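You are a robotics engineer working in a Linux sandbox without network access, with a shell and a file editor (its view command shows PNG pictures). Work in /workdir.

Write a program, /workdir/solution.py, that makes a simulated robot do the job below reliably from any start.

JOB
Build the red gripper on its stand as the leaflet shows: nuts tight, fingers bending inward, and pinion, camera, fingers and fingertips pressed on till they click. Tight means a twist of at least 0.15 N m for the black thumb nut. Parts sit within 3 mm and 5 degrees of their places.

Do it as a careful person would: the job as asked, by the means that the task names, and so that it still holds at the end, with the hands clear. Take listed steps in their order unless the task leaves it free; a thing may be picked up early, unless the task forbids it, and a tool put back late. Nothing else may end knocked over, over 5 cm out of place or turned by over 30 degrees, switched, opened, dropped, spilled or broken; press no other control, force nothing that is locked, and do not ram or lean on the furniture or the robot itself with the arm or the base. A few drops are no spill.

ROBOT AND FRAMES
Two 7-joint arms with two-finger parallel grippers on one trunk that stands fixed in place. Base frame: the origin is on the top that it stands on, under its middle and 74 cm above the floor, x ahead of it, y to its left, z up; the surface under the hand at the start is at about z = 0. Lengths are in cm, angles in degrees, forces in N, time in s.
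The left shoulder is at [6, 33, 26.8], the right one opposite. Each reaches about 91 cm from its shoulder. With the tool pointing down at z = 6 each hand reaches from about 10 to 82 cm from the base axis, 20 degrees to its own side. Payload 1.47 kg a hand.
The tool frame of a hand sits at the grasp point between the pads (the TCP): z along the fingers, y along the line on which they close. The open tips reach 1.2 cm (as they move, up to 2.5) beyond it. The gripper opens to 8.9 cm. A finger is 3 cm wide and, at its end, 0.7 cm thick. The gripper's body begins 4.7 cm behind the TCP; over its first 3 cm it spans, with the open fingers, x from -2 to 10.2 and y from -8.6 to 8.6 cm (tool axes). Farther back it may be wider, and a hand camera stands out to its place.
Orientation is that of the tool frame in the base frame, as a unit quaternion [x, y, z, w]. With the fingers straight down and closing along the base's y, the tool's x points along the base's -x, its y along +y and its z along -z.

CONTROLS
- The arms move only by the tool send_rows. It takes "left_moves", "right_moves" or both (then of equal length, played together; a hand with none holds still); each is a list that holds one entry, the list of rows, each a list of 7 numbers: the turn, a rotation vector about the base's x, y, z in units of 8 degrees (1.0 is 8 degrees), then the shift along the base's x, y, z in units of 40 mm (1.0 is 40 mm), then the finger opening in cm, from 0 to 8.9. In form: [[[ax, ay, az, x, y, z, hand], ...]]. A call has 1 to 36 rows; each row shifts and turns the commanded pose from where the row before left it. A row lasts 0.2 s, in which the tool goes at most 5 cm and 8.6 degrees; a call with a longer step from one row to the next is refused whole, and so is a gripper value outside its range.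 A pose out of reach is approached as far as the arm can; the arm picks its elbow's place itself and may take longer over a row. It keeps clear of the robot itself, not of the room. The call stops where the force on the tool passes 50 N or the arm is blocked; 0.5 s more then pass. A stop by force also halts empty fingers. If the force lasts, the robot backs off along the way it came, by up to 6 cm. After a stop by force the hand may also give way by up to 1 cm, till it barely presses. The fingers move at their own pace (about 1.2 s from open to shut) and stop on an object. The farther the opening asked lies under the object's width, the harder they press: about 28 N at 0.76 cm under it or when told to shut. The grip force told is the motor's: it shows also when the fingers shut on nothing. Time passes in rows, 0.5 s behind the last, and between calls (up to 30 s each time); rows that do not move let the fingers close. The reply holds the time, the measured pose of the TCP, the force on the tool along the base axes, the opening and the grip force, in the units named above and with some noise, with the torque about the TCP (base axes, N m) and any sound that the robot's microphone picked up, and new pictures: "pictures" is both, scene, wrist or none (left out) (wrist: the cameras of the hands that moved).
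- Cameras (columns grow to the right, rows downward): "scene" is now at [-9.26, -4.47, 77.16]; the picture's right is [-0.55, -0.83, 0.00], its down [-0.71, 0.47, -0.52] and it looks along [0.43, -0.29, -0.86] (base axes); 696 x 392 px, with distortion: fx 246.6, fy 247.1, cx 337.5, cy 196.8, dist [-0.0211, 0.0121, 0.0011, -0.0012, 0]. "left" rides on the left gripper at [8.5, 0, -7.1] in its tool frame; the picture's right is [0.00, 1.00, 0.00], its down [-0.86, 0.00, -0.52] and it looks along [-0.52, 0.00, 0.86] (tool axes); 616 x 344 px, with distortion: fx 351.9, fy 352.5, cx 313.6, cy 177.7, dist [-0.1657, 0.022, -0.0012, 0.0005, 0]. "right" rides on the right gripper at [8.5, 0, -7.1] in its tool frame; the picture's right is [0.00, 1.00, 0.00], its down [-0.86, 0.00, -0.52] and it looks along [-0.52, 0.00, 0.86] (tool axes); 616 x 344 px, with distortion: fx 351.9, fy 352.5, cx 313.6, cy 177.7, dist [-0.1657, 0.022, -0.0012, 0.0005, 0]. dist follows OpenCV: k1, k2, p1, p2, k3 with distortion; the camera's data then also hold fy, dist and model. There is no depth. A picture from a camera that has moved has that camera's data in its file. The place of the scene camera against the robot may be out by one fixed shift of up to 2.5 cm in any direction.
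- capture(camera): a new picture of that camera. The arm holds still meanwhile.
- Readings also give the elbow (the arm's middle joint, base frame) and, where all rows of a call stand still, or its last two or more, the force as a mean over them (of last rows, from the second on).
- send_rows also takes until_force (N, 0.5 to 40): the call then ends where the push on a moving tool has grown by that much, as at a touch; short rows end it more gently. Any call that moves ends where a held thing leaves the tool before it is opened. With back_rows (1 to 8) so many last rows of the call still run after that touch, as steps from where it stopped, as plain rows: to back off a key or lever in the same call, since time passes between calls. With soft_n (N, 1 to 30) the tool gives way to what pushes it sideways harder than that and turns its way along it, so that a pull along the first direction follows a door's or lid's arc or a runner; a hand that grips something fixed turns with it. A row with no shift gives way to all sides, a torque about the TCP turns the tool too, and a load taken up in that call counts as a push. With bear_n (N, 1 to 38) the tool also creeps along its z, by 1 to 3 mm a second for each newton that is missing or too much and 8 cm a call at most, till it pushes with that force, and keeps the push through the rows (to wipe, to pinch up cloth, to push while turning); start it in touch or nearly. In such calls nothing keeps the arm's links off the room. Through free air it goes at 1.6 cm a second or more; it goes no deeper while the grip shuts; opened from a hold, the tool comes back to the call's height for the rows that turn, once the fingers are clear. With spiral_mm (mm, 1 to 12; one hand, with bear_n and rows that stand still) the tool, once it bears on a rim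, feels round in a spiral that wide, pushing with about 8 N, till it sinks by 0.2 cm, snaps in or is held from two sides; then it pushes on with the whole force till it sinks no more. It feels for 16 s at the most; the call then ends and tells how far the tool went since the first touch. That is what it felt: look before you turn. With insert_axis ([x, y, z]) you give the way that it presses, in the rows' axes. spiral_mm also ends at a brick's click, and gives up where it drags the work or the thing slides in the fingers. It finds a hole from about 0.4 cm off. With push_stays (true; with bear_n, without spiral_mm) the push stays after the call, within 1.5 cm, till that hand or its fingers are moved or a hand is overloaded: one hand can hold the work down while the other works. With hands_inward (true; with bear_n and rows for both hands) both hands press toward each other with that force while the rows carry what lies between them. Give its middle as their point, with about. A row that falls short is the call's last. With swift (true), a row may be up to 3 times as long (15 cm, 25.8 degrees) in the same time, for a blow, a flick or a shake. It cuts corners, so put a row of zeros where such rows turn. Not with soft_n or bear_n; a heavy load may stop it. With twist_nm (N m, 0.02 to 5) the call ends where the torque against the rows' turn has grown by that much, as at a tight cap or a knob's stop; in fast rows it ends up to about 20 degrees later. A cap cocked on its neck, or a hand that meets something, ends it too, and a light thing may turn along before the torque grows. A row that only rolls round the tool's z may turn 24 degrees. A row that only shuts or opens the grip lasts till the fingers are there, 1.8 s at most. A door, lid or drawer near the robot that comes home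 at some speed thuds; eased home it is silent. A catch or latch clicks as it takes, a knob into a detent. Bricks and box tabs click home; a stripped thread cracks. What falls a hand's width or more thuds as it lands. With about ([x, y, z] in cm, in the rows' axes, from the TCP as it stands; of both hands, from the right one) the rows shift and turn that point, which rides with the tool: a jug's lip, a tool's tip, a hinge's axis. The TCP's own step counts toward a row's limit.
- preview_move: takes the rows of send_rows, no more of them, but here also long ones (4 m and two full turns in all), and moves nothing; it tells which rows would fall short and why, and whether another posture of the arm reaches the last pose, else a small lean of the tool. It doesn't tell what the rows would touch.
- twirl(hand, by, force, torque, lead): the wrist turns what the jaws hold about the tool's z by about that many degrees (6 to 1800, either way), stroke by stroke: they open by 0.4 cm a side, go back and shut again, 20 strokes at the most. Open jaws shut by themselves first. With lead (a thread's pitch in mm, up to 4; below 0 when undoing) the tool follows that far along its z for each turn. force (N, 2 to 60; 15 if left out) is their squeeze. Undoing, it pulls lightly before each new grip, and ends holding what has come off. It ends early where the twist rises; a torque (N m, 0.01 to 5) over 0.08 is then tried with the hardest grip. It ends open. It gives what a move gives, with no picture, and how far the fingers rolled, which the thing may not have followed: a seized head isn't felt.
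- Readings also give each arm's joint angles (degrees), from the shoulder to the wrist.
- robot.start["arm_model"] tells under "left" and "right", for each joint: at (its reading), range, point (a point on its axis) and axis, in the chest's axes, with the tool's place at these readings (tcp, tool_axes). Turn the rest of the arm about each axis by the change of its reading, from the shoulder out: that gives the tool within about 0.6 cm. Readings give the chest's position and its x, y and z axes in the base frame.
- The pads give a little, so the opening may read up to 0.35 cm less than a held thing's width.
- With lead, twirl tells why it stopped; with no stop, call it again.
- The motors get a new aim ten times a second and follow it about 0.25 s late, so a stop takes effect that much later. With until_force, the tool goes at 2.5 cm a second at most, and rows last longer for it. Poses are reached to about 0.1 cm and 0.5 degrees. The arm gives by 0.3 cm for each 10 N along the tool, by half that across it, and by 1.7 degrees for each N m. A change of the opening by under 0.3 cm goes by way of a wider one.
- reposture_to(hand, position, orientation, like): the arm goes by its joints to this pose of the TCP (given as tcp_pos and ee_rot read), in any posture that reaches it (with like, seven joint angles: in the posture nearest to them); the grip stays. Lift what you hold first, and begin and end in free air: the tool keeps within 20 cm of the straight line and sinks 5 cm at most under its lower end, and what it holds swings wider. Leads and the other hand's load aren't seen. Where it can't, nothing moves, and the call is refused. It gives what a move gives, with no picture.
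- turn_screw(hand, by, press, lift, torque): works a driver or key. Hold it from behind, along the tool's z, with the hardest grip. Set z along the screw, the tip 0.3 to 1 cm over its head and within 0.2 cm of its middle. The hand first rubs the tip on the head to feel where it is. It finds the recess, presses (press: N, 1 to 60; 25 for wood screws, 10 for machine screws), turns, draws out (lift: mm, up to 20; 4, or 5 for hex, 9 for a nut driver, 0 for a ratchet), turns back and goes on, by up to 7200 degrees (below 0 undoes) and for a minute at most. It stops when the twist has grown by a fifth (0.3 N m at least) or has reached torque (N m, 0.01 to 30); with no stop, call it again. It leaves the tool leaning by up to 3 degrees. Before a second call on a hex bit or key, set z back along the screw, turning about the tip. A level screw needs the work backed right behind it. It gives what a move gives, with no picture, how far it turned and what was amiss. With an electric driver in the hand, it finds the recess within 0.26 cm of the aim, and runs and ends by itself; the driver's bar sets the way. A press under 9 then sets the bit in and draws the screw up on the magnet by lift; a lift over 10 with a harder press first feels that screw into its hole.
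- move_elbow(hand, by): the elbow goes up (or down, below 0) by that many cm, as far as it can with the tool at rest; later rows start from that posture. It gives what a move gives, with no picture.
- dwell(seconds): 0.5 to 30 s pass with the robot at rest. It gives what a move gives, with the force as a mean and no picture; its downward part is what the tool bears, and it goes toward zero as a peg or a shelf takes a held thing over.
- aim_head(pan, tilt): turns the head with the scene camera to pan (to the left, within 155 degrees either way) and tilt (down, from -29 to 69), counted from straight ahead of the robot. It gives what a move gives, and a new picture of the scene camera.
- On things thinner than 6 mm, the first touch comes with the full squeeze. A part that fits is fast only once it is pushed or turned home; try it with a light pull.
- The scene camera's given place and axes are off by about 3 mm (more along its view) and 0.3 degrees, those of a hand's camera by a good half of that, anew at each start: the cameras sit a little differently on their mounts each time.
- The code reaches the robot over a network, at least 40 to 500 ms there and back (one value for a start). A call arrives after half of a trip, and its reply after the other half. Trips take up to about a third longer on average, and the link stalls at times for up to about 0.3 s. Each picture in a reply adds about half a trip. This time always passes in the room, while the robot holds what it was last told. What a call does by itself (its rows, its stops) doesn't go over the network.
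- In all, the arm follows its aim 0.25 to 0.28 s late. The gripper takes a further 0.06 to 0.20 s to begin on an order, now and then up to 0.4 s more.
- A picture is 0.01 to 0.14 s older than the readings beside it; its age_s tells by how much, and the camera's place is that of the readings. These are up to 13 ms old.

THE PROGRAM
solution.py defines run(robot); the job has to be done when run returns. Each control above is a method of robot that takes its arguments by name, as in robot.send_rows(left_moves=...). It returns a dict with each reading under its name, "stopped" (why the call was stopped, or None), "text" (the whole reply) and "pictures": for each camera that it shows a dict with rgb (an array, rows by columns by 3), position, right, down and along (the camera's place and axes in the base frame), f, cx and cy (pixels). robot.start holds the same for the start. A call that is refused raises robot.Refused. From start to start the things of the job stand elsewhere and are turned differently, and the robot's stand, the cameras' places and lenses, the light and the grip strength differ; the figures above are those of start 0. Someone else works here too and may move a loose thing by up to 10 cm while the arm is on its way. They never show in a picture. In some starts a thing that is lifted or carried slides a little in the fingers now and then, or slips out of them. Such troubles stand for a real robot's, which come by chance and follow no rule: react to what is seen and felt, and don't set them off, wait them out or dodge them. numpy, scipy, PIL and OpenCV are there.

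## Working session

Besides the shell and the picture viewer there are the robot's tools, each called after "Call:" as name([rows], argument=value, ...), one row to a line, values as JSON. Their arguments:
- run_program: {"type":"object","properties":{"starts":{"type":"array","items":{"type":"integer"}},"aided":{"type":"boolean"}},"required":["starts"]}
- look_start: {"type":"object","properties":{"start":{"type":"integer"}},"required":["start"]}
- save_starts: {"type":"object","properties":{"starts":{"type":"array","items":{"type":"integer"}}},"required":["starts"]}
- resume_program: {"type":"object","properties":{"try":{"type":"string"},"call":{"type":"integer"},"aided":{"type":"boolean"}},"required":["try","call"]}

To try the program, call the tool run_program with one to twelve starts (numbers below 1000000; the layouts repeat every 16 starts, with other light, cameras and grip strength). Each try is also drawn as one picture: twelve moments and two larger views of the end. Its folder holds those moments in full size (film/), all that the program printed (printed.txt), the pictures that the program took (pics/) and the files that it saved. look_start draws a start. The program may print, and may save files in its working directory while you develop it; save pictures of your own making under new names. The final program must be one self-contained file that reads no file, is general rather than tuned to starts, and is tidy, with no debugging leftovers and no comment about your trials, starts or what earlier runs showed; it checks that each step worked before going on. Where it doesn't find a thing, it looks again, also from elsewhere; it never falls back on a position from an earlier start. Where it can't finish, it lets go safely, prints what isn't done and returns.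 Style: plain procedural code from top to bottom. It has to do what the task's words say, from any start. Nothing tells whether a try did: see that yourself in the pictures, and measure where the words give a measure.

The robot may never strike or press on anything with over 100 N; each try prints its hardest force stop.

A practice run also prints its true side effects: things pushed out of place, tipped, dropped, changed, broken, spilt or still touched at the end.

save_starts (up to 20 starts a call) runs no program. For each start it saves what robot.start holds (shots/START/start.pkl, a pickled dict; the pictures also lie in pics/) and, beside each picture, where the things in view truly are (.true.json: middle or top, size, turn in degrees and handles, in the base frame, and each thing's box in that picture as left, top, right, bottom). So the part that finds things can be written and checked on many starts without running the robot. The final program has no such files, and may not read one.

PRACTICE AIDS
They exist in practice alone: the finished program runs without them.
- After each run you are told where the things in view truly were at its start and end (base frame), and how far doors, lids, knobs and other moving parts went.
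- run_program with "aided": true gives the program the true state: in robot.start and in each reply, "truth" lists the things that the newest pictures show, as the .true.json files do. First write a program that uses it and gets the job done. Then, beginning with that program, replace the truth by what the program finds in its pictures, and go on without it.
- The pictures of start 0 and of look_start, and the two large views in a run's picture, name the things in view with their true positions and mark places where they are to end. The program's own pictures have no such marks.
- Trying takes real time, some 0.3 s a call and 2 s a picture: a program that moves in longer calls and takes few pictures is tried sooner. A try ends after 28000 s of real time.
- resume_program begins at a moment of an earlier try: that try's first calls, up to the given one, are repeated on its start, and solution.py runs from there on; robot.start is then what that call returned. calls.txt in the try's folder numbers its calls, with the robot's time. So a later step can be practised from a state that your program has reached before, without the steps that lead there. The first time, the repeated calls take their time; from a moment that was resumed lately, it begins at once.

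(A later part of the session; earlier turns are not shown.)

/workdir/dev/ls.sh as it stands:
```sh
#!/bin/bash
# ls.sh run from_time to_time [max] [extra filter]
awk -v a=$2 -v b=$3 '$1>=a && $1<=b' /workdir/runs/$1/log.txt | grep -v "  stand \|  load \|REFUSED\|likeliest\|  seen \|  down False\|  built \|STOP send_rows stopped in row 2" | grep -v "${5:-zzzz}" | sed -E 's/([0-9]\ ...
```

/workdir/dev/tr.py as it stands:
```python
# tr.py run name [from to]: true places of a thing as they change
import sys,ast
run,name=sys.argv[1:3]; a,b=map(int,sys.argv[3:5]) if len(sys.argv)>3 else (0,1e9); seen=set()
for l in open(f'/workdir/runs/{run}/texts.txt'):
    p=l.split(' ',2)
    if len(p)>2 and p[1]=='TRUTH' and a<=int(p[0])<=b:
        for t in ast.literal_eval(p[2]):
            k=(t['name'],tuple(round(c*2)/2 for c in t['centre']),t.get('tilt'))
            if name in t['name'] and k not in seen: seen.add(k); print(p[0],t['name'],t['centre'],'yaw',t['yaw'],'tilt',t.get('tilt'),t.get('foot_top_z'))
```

```bash
cd /workdir; for s in 113 115 121; do echo "== $s"; dev/ls.sh 030_start$s 0 9999 60 "calibrate\|Traceback\|  perched\|  grip"; done; python3 dev/tr.py 030_start113 pinion 0 999;  python3 dev/tr.py 030_start115 slider 0 999 | grep -v "49.2\|21.4"; python3 dev/tr.py 030_start121 pinion 0 999; python3 dev/tr.py 030_start121 cover 0 999
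```

```text
== 113
62 #36 === SPOIL pinion 90
62 #36 fetch pinion right [39.06 16.67] 0.00 1.36 (0 0 45 0 0) [ 47 34 0 113 82 37 -129] False 47.00 2.24
112 #50 set down pinion [ 52.25 -20.34 0.95] 90.00 35.20 [ 4 32 0 108 27 60 39] -3.58 5.45
138 #66 inspected pinion [ 51.83 -19.82 1.03] [ 0.59 -0.80 0. ] 0.29 4
138 #66 END
== 115
58 #35 === SPOIL slider 156
58 #35 fetch slider right [ 50.07 -67.95] 0.00 1.30 (1 180 58 0 0) [ -59 44 0 98 62 71 -140] False 86.89 3.00
116 #48 set down slider [18.12 -3.51 2.21] 124.95 179.49 [ 42 16 0 135 38 67 60] -3.84 71.10
130 #53 down True [-0.01 0.00 -0.03]
149 #64 inspected slider [20.67 -1.94 0.76] [ 0.76 -0.28 -0.57] 0.72 4
149 #64 fetch slider right [19.07 -3.74] 124.95 1.30 (0 126) [ 64 -5 0 159 11 27 -105] False 47.40 2.31
168 #71 set down slider [19.83 -3.58 3.00] 156.25 35.20 [ 31 21 0 139 50 72 -155] -3.56 14.24
178 #74 down True [ 0.08 -0.03 0.02]
201 #85 inspected slider [19.01 -1.71 0.63] [-0.82 0.54 -0.14] 0.30 4
201 #85 === MEND slider 0.00
201 #85 END
== 121
54 #33 === SPOIL finger 115
54 #33 fetch finger right [ 17.93 -51.18] 0.00 1.17 (0 180 -30 0.90 0) [-77 -5 0 162 29 49 23] False 45.17 3.69
107 #47 set down finger [ 14.35 -58.64 1.71] 114.60 38.40 [-106 24 0 137 38 73 -166] -1.80 7.24
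118 #50 down True [ 0.10 -0.05 -0.20]
136 #61 inspected finger [ 11.93 -60.14 0.83] [-0.78 -0.45 -0.41] 0.69 4
136 #61 === MEND finger 114.60
136 #61 fetch finger right [ 14.28 -58.79 ] 114.60 3 (0 0 -36 0.90 0) [-96 6 0 151 37 53 24] False 27.43 2.08
150 #68 set down finger [ 12.25 -59.85 0. ] 0.00 35.20 [-108 26 0 133 37 76 -166] -1.70 -16.97
162 #72 down True [ 0.01 0.04 -0.10]
165 #74 fetch finger right [ 12.25 -59.85] 0.00 1.30 (0 0 0 0 0) [ -77 -10 0 168 0 22 -107] True 4.96 4.00
171 #78 fetch finger right [ 23.93 -64.36] 0.00 1.05 (0 180 0 0 0) [ -60 4 0 152 0 24 -149] True 4.14 4.00
184 #84 === FETCHED True 1
184 #84 set down finger [ 56. -12.29 0. ] 0.00 0.00 [ 22 30 0 112 0 38 -69] -2.87 -18.35
194 #89 down True [-0.00 0.00 0.01]
198 #92 === SPOIL pinion 90
198 #92 fetch pinion left [ 5.83 -23.60] 0.00 1.38 (0 0 58 0 0) [137 72 -35 75 146 -49 -60] False 69.35 0.43
206 #96 no way left [-90 -3 -9 99 0 84 0] [143 66 -35 78 147 -54 -61] 0
206 #96 fetch pinion left [ 5.83 -23.60] 0.00 1.38 (0 0 58 0 0) [146 63 -35 101 119 -31 -37] False 69.54 0.55
206 #96 no way left [-90 -3 -9 99 0 84 0] [153 55 -35 106 123 -36 -41] 0
206 #96 fetch pinion left [ 5.83 -23.60] 0.00 1.38 (0 0 58 0 0) [137 72 -35 75 146 -49 -60] False 72.35 0.43
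206 #96 no way left [-90 -3 -9 99 0 84 0] [143 66 -35 78 147 -54 -61] 0
206 #96 fetch pinion left [ 5.83 -23.60] 0.00 1.38 (0 0 58 0 0) [146 63 -35 101 119 -31 -37] False 73.54 0.55
206 #96 no way left [-90 -3 -9 99 0 84 0] [153 55 -35 106 123 -36 -41] 0
206 #96 === MEND pinion 0.00
206 #96 fetch pinion right [ 5.83 -23.60] 0.00 3 (0 0 -36 -0.45 0) [ 91 -14 0 172 0 58 0] False 29.74 0.39
246 #109 set down pinion [32. -2. 0.] 0.00 0.00 [ 36 13 0 142 64 41 40] -1.90 -17.05
257 #113 down True [-0. 0.06 -0.00]
260 #115 fetch pinion right [32. -2.] 0.00 1.30 (0 0 0 0 0) [ 50 11 0 143 0 27 -85] True 5.02 4.00
275 #123 === FETCHED True 1
275 #123 set down pinion [32. -2. 0.] 0.00 0.00 [ 50 11 0 142 0 27 -85] -2.45 -17.92
281 #126 down True [ 0.02 0.06 -0.00]
284 #129 === SPOIL cover edge
284 #129 fetch cover right [ 40.12 -56.95] 0.00 1.30 (0 0 45 0 0) [-17 17 0 140 -74 47 148] False 56.54 2.52
302 #137 set down cover [ 36.35 -63.38 3.9 ] 90.00 73.89 [-69 25 0 123 68 66 -16] -3.05 95.94
312 #141 down True [ 0.07 0.02 -0.00]
329 #152 inspected cover [ 34.68 -64.83 3.88] [-0.38 -0.92 -0. ] 0.79 4
329 #152 === MEND cover 90.00
329 #152 fetch cover right [ 34.95 -64.17] 90.00 3 (0 17) [-48 7 0 137 0 36 155] False 33.36 4.00
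345 #159 set down cover [ 36. -64. 0.] 0.00 73.93 [-65 43 0 92 36 94 -22] -3.09 -18.27
355 #162 down True [ 0.02 0.00 -0.07]
372 #173 inspected cover [ 36.76 -62.26 0.71] [ 0. -0. 1.] 0.37 4
372 #173 END
38 brass pinion [39.1, 16.6, 0.5] yaw 148.0 tilt 0 [0.0, 0.9]
53 brass pinion [53.8, -22.0, 7.8] yaw 18.0 tilt 74 [6.3, 9.2]
59 brass pinion [51.4, -19.0, 0.5] yaw -9.0 tilt 0 [0.0, 0.9]
52 toothed slider [23.9, -1.6, 7.7] yaw 54.0 tilt 97 [4.9, 10.6]
58 toothed slider [20.7, -1.9, 0.8] yaw 70.0 tilt 126 [-1.3, 2.9]
73 toothed slider [24.5, -4.6, 5.4] yaw 59.0 tilt 174 [3.5, 7.3]
79 toothed slider [19.5, -2.1, 0.8] yaw 43.0 tilt 126 [-1.3, 2.9]
35 brass pinion [5.9, -23.6, 0.5] yaw -90.0 tilt 0 [0.0, 0.9]
112 brass pinion [33.9, -5.2, 6.2] yaw 121.0 tilt 0 [5.8, 6.7]
119 brass pinion [32.1, -2.1, 0.5] yaw 121.0 tilt 0 [0.0, 0.9]
125 brass pinion [31.9, -1.8, 7.4] yaw 120.0 tilt 0 [7.0, 7.9]
35 slotted cover [39.9, -57.0, 0.7] yaw -100.0 tilt 0 [0.0, 1.4]
140 slotted cover [35.7, -68.8, 11.6] yaw -30.0 tilt 90 [3.8, 19.4]
146 slotted cover [34.7, -64.8, 3.9] yaw -22.0 tilt 90 [0.0, 7.8]
158 slotted cover [34.7, -64.7, 3.9] yaw -22.0 tilt 89 [0.0, 7.8]
161 slotted cover [37.2, -68.1, 10.1] yaw 139.0 tilt 48 [3.9, 16.3]
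167 slotted cover [38.6, -63.6, 0.7] yaw 144.0 tilt 0 [0.0, 1.4]
```

```bash
cd /workdir && ls && wc -l src/*.py && cat dev/build.py
```

```text
dev
pics
runs
shots
solution.py
src
start0
v
   138 src/10_geom.py
    79 src/20_models.py
   125 src/30_edges.py
   171 src/40_kin.py
    93 src/45_move.py
   142 src/47_travel.py
    96 src/50_bench.py
   441 src/55_find.py
   302 src/60_grasp.py
   207 src/61_astray.py
   104 src/62_search.py
   606 src/65_work.py
    78 src/90_run.py
  2582 total
# build.py dev [stop_at] [checkpoint file] | final
import sys,glob,re,base64,os
src=''.join(open(f).read().strip('\n')+'\n\n\n' for f in sorted(glob.glob('/workdir/src/*.py'))).rstrip('\n')+'\n'
if sys.argv[1]=='final':
    src=''.join(l for l in src.splitlines(True) if not re.match(r'\s*(log|checkpoint)\(',l))
else:
    src+=open('/workdir/dev/devtail.py').read()+f"DROP={os.environ.get('DROP',0)}\nFIRSTS={os.environ.get('FIRSTS','[0]')}\nMIX={os.environ.get('MIX','[0,0,.45,.35,.2]')}\nSTOP_AT={sys.argv[2] if len(sys.argv)>2 else 99}\nRESUME={base64.b64encode(open(sys.argv[3],'rb').read()) if len(sys.argv)>3 else None}\n"
compile(src,'solution.py','exec'); open('/workdir/solution.py','w').write(src)
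```

```bash
cd /workdir && cat src/65_work.py
```

```text
# ---------------------------------------------------------------- measuring against the stand

def built_blockers(w, skip=None):
    return [(SHAPES[thing["kind"]]["planes"], thing["pose"]) for thing in w.things if thing.get("built") and thing is not skip]


def shift_built(w, drift):
    """Moves the stand's known place, and all that is on it, to where this arm's camera has it."""
    drift = nudge(drift[:3, 3], turn_between(np.eye(4), drift))
    for thing in [thing for thing in w.things if thing.get("built") or thing.get("perched")]:
        thing["pose"] = drift @ thing["pose"]
        add_thing(w, thing)


def stack_top(w):
    return max(solid["high"][2] for thing in w.things if thing.get("built") for solid in thing["obstacles"])


def look_from(w, stance):
    """A picture from this stance with the fingers wide open, or None if the arm can't get there."""
    hand = stance["hand"]
    if not travel(w, hand, stance["pose"], stance["angles"]):
        return None
    if w.grip[hand] < WIDE:
        set_grip(w, hand, WIDE)
    return dict(look(w, hand), stance=stance)


def stand_views(w, hand):
    """Pictures of the stand from above, with the wrist rolled to three sides."""
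    grips = [dict(pose=w.stand["pose"] @ frame(0, 0, stack_top(w) + 8, yaw) @ DOWN, width=WIDE, cost=0) for yaw in range(0, 360, 30)]
    options = stances(w, hand, grips, rise=0, slack=0)
    rolls = () if not options else (-115, 0, 115) if joints(w, hand)[6] < 0 else (115, 0, -115)
    chosen = [min(options, key=lambda stance: abs(stance["angles"][6] - roll) + 10 * stance["cost"]) for roll in rolls]
    return [view for view in (look_from(w, stance) for stance in chosen) if view]


def calibrate(w, hand, views):
    """Finds how the hand's camera really sits, from its pictures of the stand."""
    place = lambda n, k: inverse(views[k]["told"] @ nudge(n[:3], n[3:6])) @ w.stand["pose"] @ frame(n[6], n[7], 0, n[8])
    numbers, support = fit([(view, STAND, built_blockers(w, w.stand)) for view in views], place, np.zeros(9),
                           [0.1] * 3 + [0.1] * 3 + [0.5, 0.5, 0.5], (12, 8, 5, 3, 2, 1.5, 1.5))
    log("calibrate", hand, len(views), numbers, support, w.stand["pose"][:3, 3])
    if len(views) > 1 and support > 0.4:
        w.correction[hand] = nudge(numbers[:3], numbers[3:6])
        w.calibrated.add(hand)
        shift_built(w, w.stand["pose"] @ frame(numbers[6], numbers[7], 0, numbers[8]) @ inverse(w.stand["pose"]))


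def sight_stand(w, view):
    """Takes the stand's place from this view; False if the view doesn't bear it out."""
    blockers, pose = built_blockers(w, w.stand), w.stand["pose"]
    if w.held:
        blockers.append((SHAPES[w.held["kind"]]["planes"], view["tool"] @ w.held["in_hand"]))
    level = frame(*pose[:2, 3], 0, yaw_of(pose))
    placed = lambda n: level @ nudge(n[:3], n[3:])
    numbers, support = fit([(view, STAND, blockers)], lambda n, k: inverse(view["pose"]) @ placed(n), np.zeros(6),
                           [0.2, 0.2, 0.02, 0.02, 0.02, 0.2], (6, 4, 2, 1.5, 1.5))
    log("  stand", placed(numbers)[:3, 3], numbers, support)
    if support > 0.35:
        shift_built(w, placed(numbers) @ inverse(pose))
    return support > 0.35


def sight_built(w, view, thing, spread, model=None):
    """Fits a part on the stand, with this much play along and about its own axes; returns the numbers and their support."""
    blockers, pose = built_blockers(w, thing), thing["pose"]
    if w.held:
        blockers.append((SHAPES[w.held["kind"]]["planes"], view["tool"] @ w.held["in_hand"]))
    scene, place = (view, model or SHAPES[thing["kind"]], blockers), lambda n, k: inverse(view["pose"]) @ pose @ frame(*n)
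    guesses = [np.array([along, 0, 0, 0.0]) for along in ((0, -0.2, 0.2, -0.4, 0.4) if thing["kind"] in SLIDING else (0,))]
    numbers, support = max((fit([scene], place, guess, spread) for guess in guesses), key=lambda pair: pair[1] - 0.2 * abs(pair[0][0]))
    log("  built", thing["kind"], numbers, support)
    return numbers, support


def sight_load(w, view, spread, guess=np.zeros(6)):
    """Fits the held part; spread tells how far it may have moved along and about the base's axes as the hand has them."""
    pose = view["tool"] @ w.held["in_hand"]
    pivot = frame(*carry(pose, w.held["point"]), np.degrees(np.arctan2(-view["tool"][0, 1], view["tool"][1, 1])))
    placed = lambda n: pivot @ nudge(n[:3], n[3:]) @ inverse(pivot) @ pose
    numbers, support = fit([(view, SHAPES[w.held["kind"]], built_blockers(w))], lambda n, k: inverse(view["pose"]) @ placed(n),
                           guess, spread, (9, 6, 4, 3, 2, 1.5, 1.5))
    return inverse(view["tool"]) @ placed(numbers), numbers, support


def fix_load(w, view):
    """Notes exactly where the part is between the fingers, if this view shows it."""
    in_hand, numbers, support = sight_load(w, view, [0.3, 0.1, 1e-4, 1e-4, 1e-4, 1e-4 if w.held["kind"] in ROUND else 2])
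    log("  load", w.held["kind"], numbers, support)
    if support > 0.28:
        w.held.update(in_hand=in_hand, fixed=True)


def load_moved(w, view, step):
    """Whether the held part has slid or turned in the fingers; if so, notes how it lies in them now."""
    if not w.held["fixed"]:
        fix_load(w, view)
    numbers, support = sight_load(w, view, [0.3, 1e-3, 1e-3, 1e-3, 1e-3, 1e-3])[1:]
    log("  load", w.held["kind"], numbers, support)
    slid = abs(numbers[0]) > 0.22 + 0.05 * step["slides"]
    if not slid and support > 0.32:
        return False
    pitches = np.arange(-48, 49, 4 if w.held["width"] > 4.5 else 12)
    fits = [sight_load(w, view, [0.3, 1e-3, 0.15, 1e-3, 5, 1e-3], np.array([along, 0, up, 0, pitch, 0]))
            for along, up, pitch in product((0, -0.5, 0.5), (0, -0.5), pitches)]
    in_hand, numbers, best = max(fits, key=lambda found: found[2] - 0.001 * abs(found[1][4]) - 0.05 * norm(found[1][:3]))
    log("SLID", slid, numbers, best)
    if not slid and best < max(0.35, support + 0.15 + 0.05 * step["slides"]):
        return False
    w.held.update(in_hand=in_hand, slid=w.held["slid"] + 1)
    step["slides"] += 1
    return True


# ---------------------------------------------------------------- picking up and setting down

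def holding(w):
    """Whether a part is still between the fingers; where one has slipped out, notes the place."""
    if w.held and opening_of(w, w.held["hand"]) < w.held["opening"] - 0.4:
        log("LOST", w.held["kind"], tool(w, w.held["hand"])[:3, 3])
        kind, start, end = w.held["kind"], w.held["origin"], tool(w, w.held["hand"])[:3, 3]
        w.hints += [(kind, place * [1, 1, 0]) for place in np.linspace(end, start, 1 + int(norm((end - start)[:2]) / 9 + 0.5))[::-1]]
        w.dropped.add(kind)
        w.missing.append(kind)
        w.held, w.looked = None, []
    return w.held is not None


def open_for(w, stance):
    opening = min(WIDE, stance["width"] + stance["slack"] + 2 * np.clip(stance["room"] - 0.25, 0, 0.6))
    if not -0.4 < w.grip[stance["hand"]] - opening < 0.1:
        set_grip(w, stance["hand"], opening)


def hover(w, stance):
    hand = stance["hand"]
    use_arm(w, hand)
    if hand not in w.calibrated or len(w.before) < 2:
        views = stand_views(w, hand)
        w.before = views if len(w.before) < 2 else w.before
        if hand not in w.calibrated:
            calibrate(w, hand, views)
    if not step_clear(w, hand, stance["width"] + 2):
        step_out(w, hand)
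    open_for(w, stance)
    return travel(w, hand, stance["top"], stance["top_angles"])


def descend(w, stance, beyond=0.0, force=5):
    """Down along the stance's way in, till it is there or touches something; returns how far short it has stopped."""
    hand, top = stance["hand"], stance["top"]
    if norm(w.aim[hand][:3, 3] - top[:3, 3]) > 0.7 or norm(turn_between(w.aim[hand], top)) > 4:
        glide(w, hand, top)
    distances = [*np.linspace(stance["rise"], 0.9, int(min(stance["rise"] * 2, 26)))[1:], 0.5, 0.25, 0.08, 0]
    distances += list(np.arange(-0.1, -beyond, -0.1))
    play(w, hand, [backed(stance["pose"], distance, stance["plumb"]) for distance in distances], until_force=force)
    log("  down", bool(w.read["stopped"]), tool(w, hand)[:3, 3] - stance["pose"][:3, 3])
    return norm((tool(w, hand) - stance["pose"])[:3, 3])


def withdraw(w, stance):
    """Back along the stance's way in, from where the hand is."""
    hand = stance["hand"]
    left = max(1.0, norm(stance["top"][:3, 3] - w.aim[hand][:3, 3]))
    play(w, hand, [backed(w.aim[hand], share * left, stance["plumb"]) for share in eased(left, 1.6)])


def grasp(w, thing, stance, home):
    """From above the part: goes down, grips it and, unless it is home already, lifts it. False if it isn't in the hand then."""
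    hand, width, kind = stance["hand"], stance["width"], thing["kind"]
    open_for(w, stance)
    if descend(w, stance) < 0.45:
        opening = w.grip[hand]
        set_grip(w, hand, max(0, width - 1.5))
        log("  grip", opening_of(w, hand), w.read[hand + "_grasp_force"], w.read[hand + "_wrist_force"])
        if -0.45 < opening_of(w, hand) - width < 0.3:
            view = look(w, hand)
            moved, point = view["tool"] @ inverse(stance["pose"]), carry(thing["pose"], stance["point"])
            gripped = frame(*carry(moved, point)[:2], 0, yaw_of(moved)) @ frame(*-point[:2]) @ thing["pose"]
            w.held = dict(kind=kind, hand=hand, width=width, opening=opening_of(w, hand), point=stance["point"], origin=point,
                          in_hand=inverse(view["tool"]) @ gripped, fixed=False, slid=0)
            fix_load(w, view)
            forget(w, thing)
        else:
            set_grip(w, hand, opening)
    if w.held and home:
        w.held["home"] = stance
        return True
    if w.held and on_stand(w, thing):
        glide(w, hand, raised(w.aim[hand], stance["rise"]), 0.5, until_force=15)
        if not holding(w) or not w.read["stopped"]:
            return holding(w)
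        set_grip(w, hand, opening)
        w.held = None
    if not w.held:
        w.shunned.append((hand, stance["top_angles"]))
        if thing.get("perched"):
            lose(w, thing)
    withdraw(w, stance)
    return holding(w)


def let_go(w, stance):
    hand = stance["hand"]
    set_grip(w, hand, w.held["opening"] + np.clip(0.45 + 2 * (stance["room"] - 0.1), 0.55, 1.1))
    w.held = None
    withdraw(w, stance)


def free_spots(w, hand):
    """Places on the bench with much room around them that are handy for this arm."""
    cells = GRID[::4, ::4].reshape(-1, 3)
    room = cv2.distanceTransform(np.uint8(w.ground < 0), cv2.DIST_L2, 5)[::4, ::4].ravel() / 2 + 2
    for height in (0.5, 9):
        room = np.minimum(room, gaps(np.c_[cells + [0, 0, height], np.zeros(len(cells))][:, None], surroundings(w), 11.0))
    far = {side: norm(cells[:, :2] - SHOULDERS[side]) for side in OTHER}
    score = (room - 0.05 * norm(cells - w.stand["pose"][:3, 3]) - 0.3 * np.maximum(0, np.abs(far[hand] - 42) - 14)
             - 0.05 * np.maximum(0, far[OTHER[hand]] - 60) - 99 * ~on_bench(w, cells, 8))
    for _ in range(6):
        spot = cells[score.argmax()]
        if room[score.argmax()] > 0.5 * np.ptp(SHAPES[w.held["kind"]]["corners"], axis=0).max() + 1.5:
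            yield spot, score.max()
        score[norm(cells - spot) < 8] = -999


def set_down(w, step):
    """Puts the held part on the bench, as upright as may be, where it is easy to take again."""
    hand, kind, in_hand = w.held["hand"], w.held["kind"], w.held["in_hand"]
    way = setting(kind, in_hand, w.held["width"]) or setting(kind, in_hand, w.held["width"], 1.5)
    if way is None:
        return False
    rest, grip = way[:2]
    places = [(frame(*spot[:2], 0, yaw) @ frame(*-middle_of(kind, rest)[:2]), score)
              for spot, score in free_spots(w, hand) for yaw in range(0, 360, 30)]
    options = stances(w, hand, [dict(pose=place @ grip, width=w.held["width"], cost=-score / 2, part=place @ rest)
                                for place, score in places], plumb=0.9)[:16:2]
    for stance in options:
        again = plan_pick(w, step, dict(kind=kind, pose=stance["part"]))
        stance["total"] = stance["cost"] + (again["total"] if again else 99)
        if again and (again["direct"] or again["tilt"] < tilt_of(rest) - 30):
            stance["total"] -= 20
            break
    for stance in sorted(options, key=lambda stance: stance.get("total", 99))[:4]:
        log("set down", kind, stance["part"][:3, 3], tilt_of(rest), way[2], stance["angles"], stance["cost"], stance.get("total"))
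        if holding(w) and travel(w, hand, stance["top"], stance["top_angles"]) and holding(w):
            if load_moved(w, look(w, hand), step):
                return set_down(w, step)
            if descend(w, stance, 0.45) < 1.2 and holding(w):
                let_go(w, stance)
                step["moves"] += 1
                add_thing(w, dict(kind=kind, pose=stance["part"], score=1.3, scores={kind: 1.3}, merit=0.9, sharpness=0))
                return True
            withdraw(w, stance)
    return False


def doubt(thing):
    thing.update(score=thing["score"] - 0.3, merit=thing["merit"] - 0.5)


def lies_home(step, thing):
    """Whether a dropped part has fallen into its own place."""
    if not thing.get("perched") or thing["kind"] != step["kind"] or "base" not in step:
        return False
    offset = inverse(goal_of(step)) @ thing["pose"]
    return (tilt_of(offset) < 7 and norm(offset[:2, 3]) < 0.25 and offset[2, 3] < step["depth"] - 0.2
            and abs(wrap(yaw_of(offset), period_of(step["kind"]))) < 6)


def sight_perched(w, view, thing):
    """Corrects the place of a dropped part by a view from above it; False if the view doesn't bear it out."""
    sight_stand(w, view)
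    pose, support = fit_standing([view], SHAPES[thing["kind"]], thing["pose"], built_blockers(w), (0.15, 0.15, 1), (5, 3, 2, 1.5))
    log("  perched", (pose - thing["pose"])[:2, 3], support)
    if support > 0.35:
        thing["pose"] = pose
        add_thing(w, thing)
    return support > 0.25


def pick_up(w, step, thing, stance):
    """Looks at the part from above it and takes it in about this stance; returns the exact one, or None if that failed."""
    hand, kind = stance["hand"], thing["kind"]
    log("fetch", kind, hand, thing["pose"][:2, 3], tilt_of(thing["pose"]), thing["score"], stance["key"], stance["angles"], stance["direct"], stance["total"], stance["room"])
    if not hover(w, stance):
        return None
    view = look(w, hand)
    if thing.get("perched") and not sight_perched(w, view, thing):
        w.shunned.append((hand, stance["top_angles"]))
        return lose(w, thing)
    seen = [thing] if thing.get("perched") else [part for part in notice(w, view) if part["kind"] == kind and apart(part, thing) < 1.5]
    log("  seen", [(t["pose"][:2, 3], t.get("agreement"), t.get("support"), t.get("marks")) for t in seen])
    if not seen:
        doubt(thing)
        w.refuted.append(thing)
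        w.shunned.append((hand, stance["top_angles"]))
        return None
    exact = plan_pick(w, step, seen[0], stance)
    if exact and exact["total"] < stance["total"] + 4 and np.abs(exact["top_angles"] - joints(w, hand)).max() < 35:
        return exact if grasp(w, seen[0], exact, exact["direct"] and lies_home(step, seen[0])) else None
    if norm(seen[0]["pose"] - thing["pose"]).max() < 0.2:
        w.shunned.append((hand, stance["top_angles"]))
    return None


def push_out(w, thing, stance):
    hand = stance["hand"]
    log("push", thing["kind"], hand, thing["pose"][:2, 3], stance["shove"], stance["pose"][:3, 2], stance["angles"], stance["room"])
    if hover(w, stance):
        set_grip(w, hand, 0)
        if descend(w, stance) < 0.45:
            glide(w, hand, nudge(stance["shove"]) @ stance["pose"], 0.4, until_force=5)
            log("  pushed", tool(w, hand)[:3, 3] - stance["pose"][:3, 3], w.read["stopped"])
            thing["pose"] = nudge(0.93 * (tool(w, hand) - stance["pose"])[:3, 3] * [1, 1, 0]) @ thing["pose"]
            add_thing(w, thing).update(merit=0.9, sharpness=0)
        w.shunned.append((hand, stance["top_angles"]))
        withdraw(w, stance)


def make_room(w, step, thing):
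    """For a part that can't be gripped where it lies: pushes it out, or puts a neighbour aside. False if neither would help."""
    things, distance = w.things, lambda other: norm(other["pose"][:2, 3] - thing["pose"][:2, 3])
    near = sorted([other for other in things if other["kind"] in PINCHES and not other.get("built") and 0 < distance(other) < 14], key=distance)
    for count in range(len(near) + 1):
        w.things = [other for other in things if all(other is not gone for gone in near[:count])]
        stance = count and plan_pick(w, step, thing) or plan_push(w, step, thing)
        w.things = things
        if stance and not count:
            push_out(w, thing, stance)
            return True
        if stance:
            errand = dict(kind=near[count - 1]["kind"], costs={tier: {} for tier in range(len(TIERS))}, moves=0, slides=0)
            stance = plan_pick(w, errand, near[count - 1])
            if stance and pick_up(w, errand, near[count - 1], stance):
                set_down(w, errand)
            return stance is not None
    return False


def fetch(w, step):
    """Finds a part for this step and takes it in a grip with which it can be put in."""
    kind, tried = step["kind"], np.zeros((0, 2))
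    for _ in range(50):
        if w.missing or not candidates(w, kind):
            look_for(w, w.missing.pop() if w.missing else kind)
        if w.held or step["moves"] > 12 or not candidates(w, kind):
            return False
        thing = candidates(w, kind)[0]
        if kind in w.dropped and not thing.get("inspected") and (thing.get("perched") or kind in END_MARKS or tilt_of(thing["pose"]) > 8):
            inspect(w, step, thing)
            continue
        stance, tried = plan_pick(w, step, thing), np.vstack([tried, thing["pose"][:2, 3]])
        stubborn = (norm(tried - tried[-1]) < 1.5).sum() % 4 == 0
        if (stubborn or not stance) and thing["sharpness"] > 11 and thing["score"] > 0.95 and make_room(w, step, thing):
            continue
        if not stance:
            log("no pick", kind, thing["pose"][:2, 3])
            doubt(thing)
            continue
        stance = pick_up(w, step, thing, stance)
        if stance and (stance["direct"] or not set_down(w, step)) and holding(w):
            return True
    return False


# ---------------------------------------------------------------- putting in

def seat_for(w, step, pose):
    """The tool's pose when the held part is in its place, with the part turned as little as may be from this pose."""
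    goal = goal_of(step)
    turn = yaw_of(pose) - yaw_of(goal)
    return goal @ frame(yaw=turn - wrap(turn, period_of(step["kind"]))) @ inverse(w.held["in_hand"])


def bring(w, step):
    """Carries the held part to above its place; returns the stance, or None."""
    hand, kind = w.held["hand"], step["kind"]
    yaws = range(0, 360, 15 if kind in ROUND else 180 if kind in TWO_WAY else 360)
    grips = [dict(pose=goal_of(step) @ frame(z=0.15, yaw=yaw) @ inverse(w.held["in_hand"]), width=w.held["width"]) for yaw in yaws]
    for grip in grips:
        eye = (grip["pose"] @ MOUNT)[:2, 3]
        grip["cost"] = -(w.stand["pose"][:2, 3] - grip["pose"][:2, 3]) @ (grip["pose"][:2, 3] - eye) / 150
    rise = stack_top(w) + 2.5 - goal_of(step)[2, 3]
    for stance in (stances(w, hand, grips, rise=rise, slack=0.7) or stances(w, hand, grips, rise=rise, slack=0.3))[:4]:
        log("bring", stance["top"][:3, 3], stance["angles"], stance["cost"], stance["room"])
        if travel(w, hand, stance["top"], stance["top_angles"]):
            return stance
        if not holding(w):
            return None
    for costs in step["costs"].values() if not w.held["slid"] else ():
        costs.update({key: cost + 8 for key, cost in costs.items() if key[0] == hand})
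    return None


def sight_seat(w, step, bases=()):
    """The tool's pose with the held part in its place, from one picture of both; None if the part has slid or slipped out."""
    if not holding(w):
        return None
    view = look(w, w.held["hand"])
    sight_stand(w, view)
    for base in bases:
        spread = [0.12, 0.08, 1e-4, 1e-4 if base["kind"] in ("servo", "pinion") else 0.3]
        numbers, support = sight_built(w, view, base, spread, GUIDES.get(base["kind"]))
        if support > 0.35:
            base["pose"] = base["pose"] @ frame(*numbers)
    return None if load_moved(w, view, step) else seat_for(w, step, view["tool"] @ w.held["in_hand"])


def line_up(w, step):
    """Sets the held part just over its place; returns the tool's pose for that place, or None."""
    seat = sight_seat(w, step, [base for base in (step["base"], step.get("beside")) if base and base is not w.stand])
    if seat is None:
        return None
    hand, goal = w.held["hand"], raised(seat, step["depth"] + 0.5)
    if not jump(w, hand, goal, postures(w, hand, goal, seed=joints(w, hand))[0][0]):
        glide(w, hand, goal, 1.0, until_force=5)
    return sight_seat(w, step)


def sink(w, step, seat, height, force):
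    """From this height over the seat straight down, slowly at the rim and the bottom, till the push has grown by force.

    Returns how high over the seat the part has stopped."""
    hand, heights = w.held["hand"], [height, height]
    while heights[-1] > -0.3 - force / 25 and len(heights) < 36:
        at_rim = heights[-1] > step["depth"] - 0.25
        heights.append(heights[-1] - (0.05 if at_rim and force < 3 else 0.1 if at_rim or heights[-1] < 0.9 else 0.4))
    play(w, hand, [raised(seat, height) for height in heights], until_force=force)
    log("  sink", force, tool(w, hand)[:3, 3] - seat[:3, 3], w.read[hand + "_wrist_force"], w.read[hand + "_torque"], bool(w.read["stopped"]), w.heard)
    return tool(w, hand)[2, 3] - seat[2, 3]


def push_on(w, step, left, force):
    """Goes on down from where the part is, this high over its seat, with more force."""
    return sink(w, step, raised(tool(w, w.held["hand"]), -left), left, force)


def lower_in(w, step, seat):
    """Lowers the held part into its place, feeling for the way in; returns how high over the seat it has stopped."""
    hand, depth, kind = w.held["hand"], step["depth"], step["kind"]
    if kind == "slider":
        for aside in (0, -0.04, 0.04, 0, -0.08, 0.08, -0.12, 0.12):
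            left = sink(w, step, nudge(aside * goal_of(step)[:3, 1]) @ seat, depth + 0.25, 2)
            if left < depth - 0.2 or not holding(w):
                return push_on(w, step, left, 6) if left > 0.2 and holding(w) else left
    left = sink(w, step, seat, depth + 0.4, 4)
    if left > step["slack"] and holding(w) and "snap" not in w.heard:
        reply = play(w, hand, [w.aim[hand]] * 2, bear_n=10, spiral_mm=3, insert_axis=[0, 0, -1])
        left = tool(w, hand)[2, 3] - seat[2, 3]
        log("  spiral", tool(w, hand)[:3, 3] - seat[:3, 3], w.heard, extra(reply)[0])
    if kind in CLICKING and left <= step["slack"] and holding(w) and "snap" not in w.heard:
        left = push_on(w, step, left, 12)
    return left


def insert(w, step):
    """Lines the held part up and lowers it into its place. False if it has slid or slipped out, or won't go in."""
    for _ in range(2):
        seat = line_up(w, step)
        if seat is None:
            return False
        hand, w.heard = w.held["hand"], ""
        left = lower_in(w, step, seat)
        if left <= step["slack"] or "snap" in w.heard or not holding(w):
            return holding(w)
        if load_moved(w, look(w, hand), step):
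            pose = tool(w, hand) @ w.held["in_hand"]
            return tilt_of(pose) < 4 and norm((pose - goal_of(step))[:3, 3]) < step["slack"]
        glide(w, hand, raised(w.aim[hand], step["depth"] + 2.5 - left), 1.0)
    return False


def push_home(w, step):
    """Pushes a part that has fallen into its place the rest of the way; False if it won't go."""
    hand = w.held["hand"]
    left = (tool(w, hand) - seat_for(w, step, tool(w, hand) @ w.held["in_hand"]))[2, 3]
    left = push_on(w, step, max(left, 0), 12 if step["kind"] in CLICKING else 4)
    return (left <= step["slack"] or "snap" in w.heard) and holding(w)


def on_axis(in_hand):
    """Whether a roll of the wrist would turn the held part about its own axis."""
    return norm(in_hand[:2, 3]) < 0.18 and norm(in_hand[:2, 2]) < 0.05


def screw_on(w, hand):
    """Turns the nut till it is tight; False if the twist never rose that far."""
    for _ in range(8):
        reply = order(w, "twirl", hand=hand, by=1800, force=15, torque=NUT_TORQUE, lead=0.8)
        log("  twirl", tool(w, hand)[:3, 3], extra(reply))
        w.aim[hand], w.grip[hand], reason = tool(w, hand), opening_of(w, hand), reply["stopped"] or ""
        if "torque asked" in reason or any(float(twist) > 0.85 * NUT_TORQUE for twist in re.findall(r"([\d.]+) N m", reason)):
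            return True
    return False


def astray(w, step, pose):
    """The shift along the rails by which a part at this pose lies off its place."""
    rails = w.stand["pose"][:3, 0]
    return rails * (rails @ (pose - place_of(step))[:3, 3])


def slide_home(w, step):
    """Slides the held part, with the slider that it is fixed to, along the rails to its place."""
    hand = w.held["hand"]
    off = lambda: astray(w, step, tool(w, hand) @ w.held["in_hand"])
    for _ in range(4):
        log("  astray", off(), w.read[hand + "_wrist_force"])
        if norm(off()) < 0.08:
            break
        glide(w, hand, nudge(-off()) @ w.aim[hand], 0.1, until_force=10)
    shift, base = off() - astray(w, step, goal_of(step)), step["base"]
    while base["kind"] in SLIDING:
        base["pose"] = nudge(shift) @ base["pose"]
        base = add_thing(w, base)["base"]


def press_home(w, step, hand):
    """Presses on the top of a mounted part with the shut fingers."""
    corners = SHAPES[step["kind"]]["corners"]
    top = carry(step["pose"], corners[corners[:, 2] > corners[:, 2].max() - 0.01].mean(0))
    grips = [dict(pose=frame(*top, yaw) @ DOWN @ nudge(turn=(0, lean, 0)) @ frame(1.4 * np.sign(lean), 0, -tip_reach(0)),
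                  width=0, cost=abs(lean) / 5) for yaw in range(0, 360, 30) for lean in (0, 15, -15)]
    for stance in stances(w, hand, grips, step, rise=4, slack=0)[:3]:
        set_grip(w, hand, 0)
        if travel(w, hand, stance["top"], stance["top_angles"]):
            descend(w, stance, 0.85, 20)
            log("  pressed", w.heard)
            withdraw(w, stance)
            return


def seated(w, step, hand):
    """Whether a picture shows the part in its place; notes exactly where it is."""
    view = look(w, hand)
    step.update(pose=goal_of(step), built=True)
    add_thing(w, step)
    sight_stand(w, view)
    numbers, support = sight_built(w, view, step, [0.1, 0.1, 1e-4, 1e-4 if step["kind"] in ROUND else 1])
    if support > 0.4:
        step["pose"] = step["pose"] @ frame(*numbers)
    return support > (0.5 if step["kind"] in ("deck", "slider", "cover") else 0.25)


def take_again(w, step, stance, held):
    """Takes hold of a part on the stand again, in the grip that brought it; False if the hand can't get there."""
    hand = stance["hand"]
    shift = nudge((step["pose"] - stance["pose"] @ held["in_hand"])[:3, 3] * [1, 1, 0])
    stance.update(pose=shift @ stance["pose"], top=shift @ stance["top"])
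    open_for(w, stance)
    if not travel(w, hand, stance["top"], stance["top_angles"]):
        return False
    if descend(w, stance) > 0.6:
        withdraw(w, stance)
        return False
    set_grip(w, hand, max(0, held["width"] - 1.5))
    lies = inverse(tool(w, hand)) @ step["pose"]
    w.held = dict(held, in_hand=nudge((lies - held["in_hand"])[:3, 3] * [1, 0, 1]) @ held["in_hand"])
    return True


def fasten(w, step, stance):
    """Tightens or presses home the part that the hand has put in, lets go and looks at it; False if it had to come off."""
    hand, kind, held = stance["hand"], step["kind"], w.held
    tight = kind == "nut" and screw_on(w, hand)
    if kind in SLIDING[1:] and "snap" in w.heard:
        slide_home(w, step)
    let_go(w, stance)
    in_place = seated(w, step, hand)
    if kind in CLICKING and "snap" not in w.heard:
        press_home(w, step, hand)
        in_place = seated(w, step, hand)
    for _ in range(3):
        if kind == "fingertip" and in_place and norm(astray(w, step, step["pose"])) > 0.17 and take_again(w, step, stance, held):
            log("  again")
            slide_home(w, step)
            let_go(w, stance)
            in_place = seated(w, step, hand)
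    step["fast"] = tight if kind == "nut" else "snap" in w.heard if kind in CLICKING else in_place
    log("  fastened", step["fast"], in_place)
    if step["fast"] or in_place or step["removals"] > 1 or not take_again(w, step, stance, held):
        return True
    step.update(built=False, removals=step["removals"] + 1)
    forget(w, step)
    return False


def mount(w, step):
    """Does one step of the leaflet, over again where the part slides, slips out or won't go in."""
    for _ in range(14):
        if not holding(w) and not fetch(w, step):
            return False
        slid, home = w.held["slid"], w.held.pop("home", None)
        stance = home or bring(w, step)
        if stance and (push_home(w, step) if home else insert(w, step)) and fasten(w, step, stance):
            return True
        if stance and norm((tool(w, stance["hand"]) - stance["top"])[:2, 3]) < 2:
            withdraw(w, dict(stance, top=raised(stance["top"], 2)))
        if holding(w) and slid < w.held["slid"] < 3 and (step["kind"] != "nut" or on_axis(w.held["in_hand"])):
            continue
        if holding(w) and not set_down(w, step) and holding(w):
            return False
    return False
```

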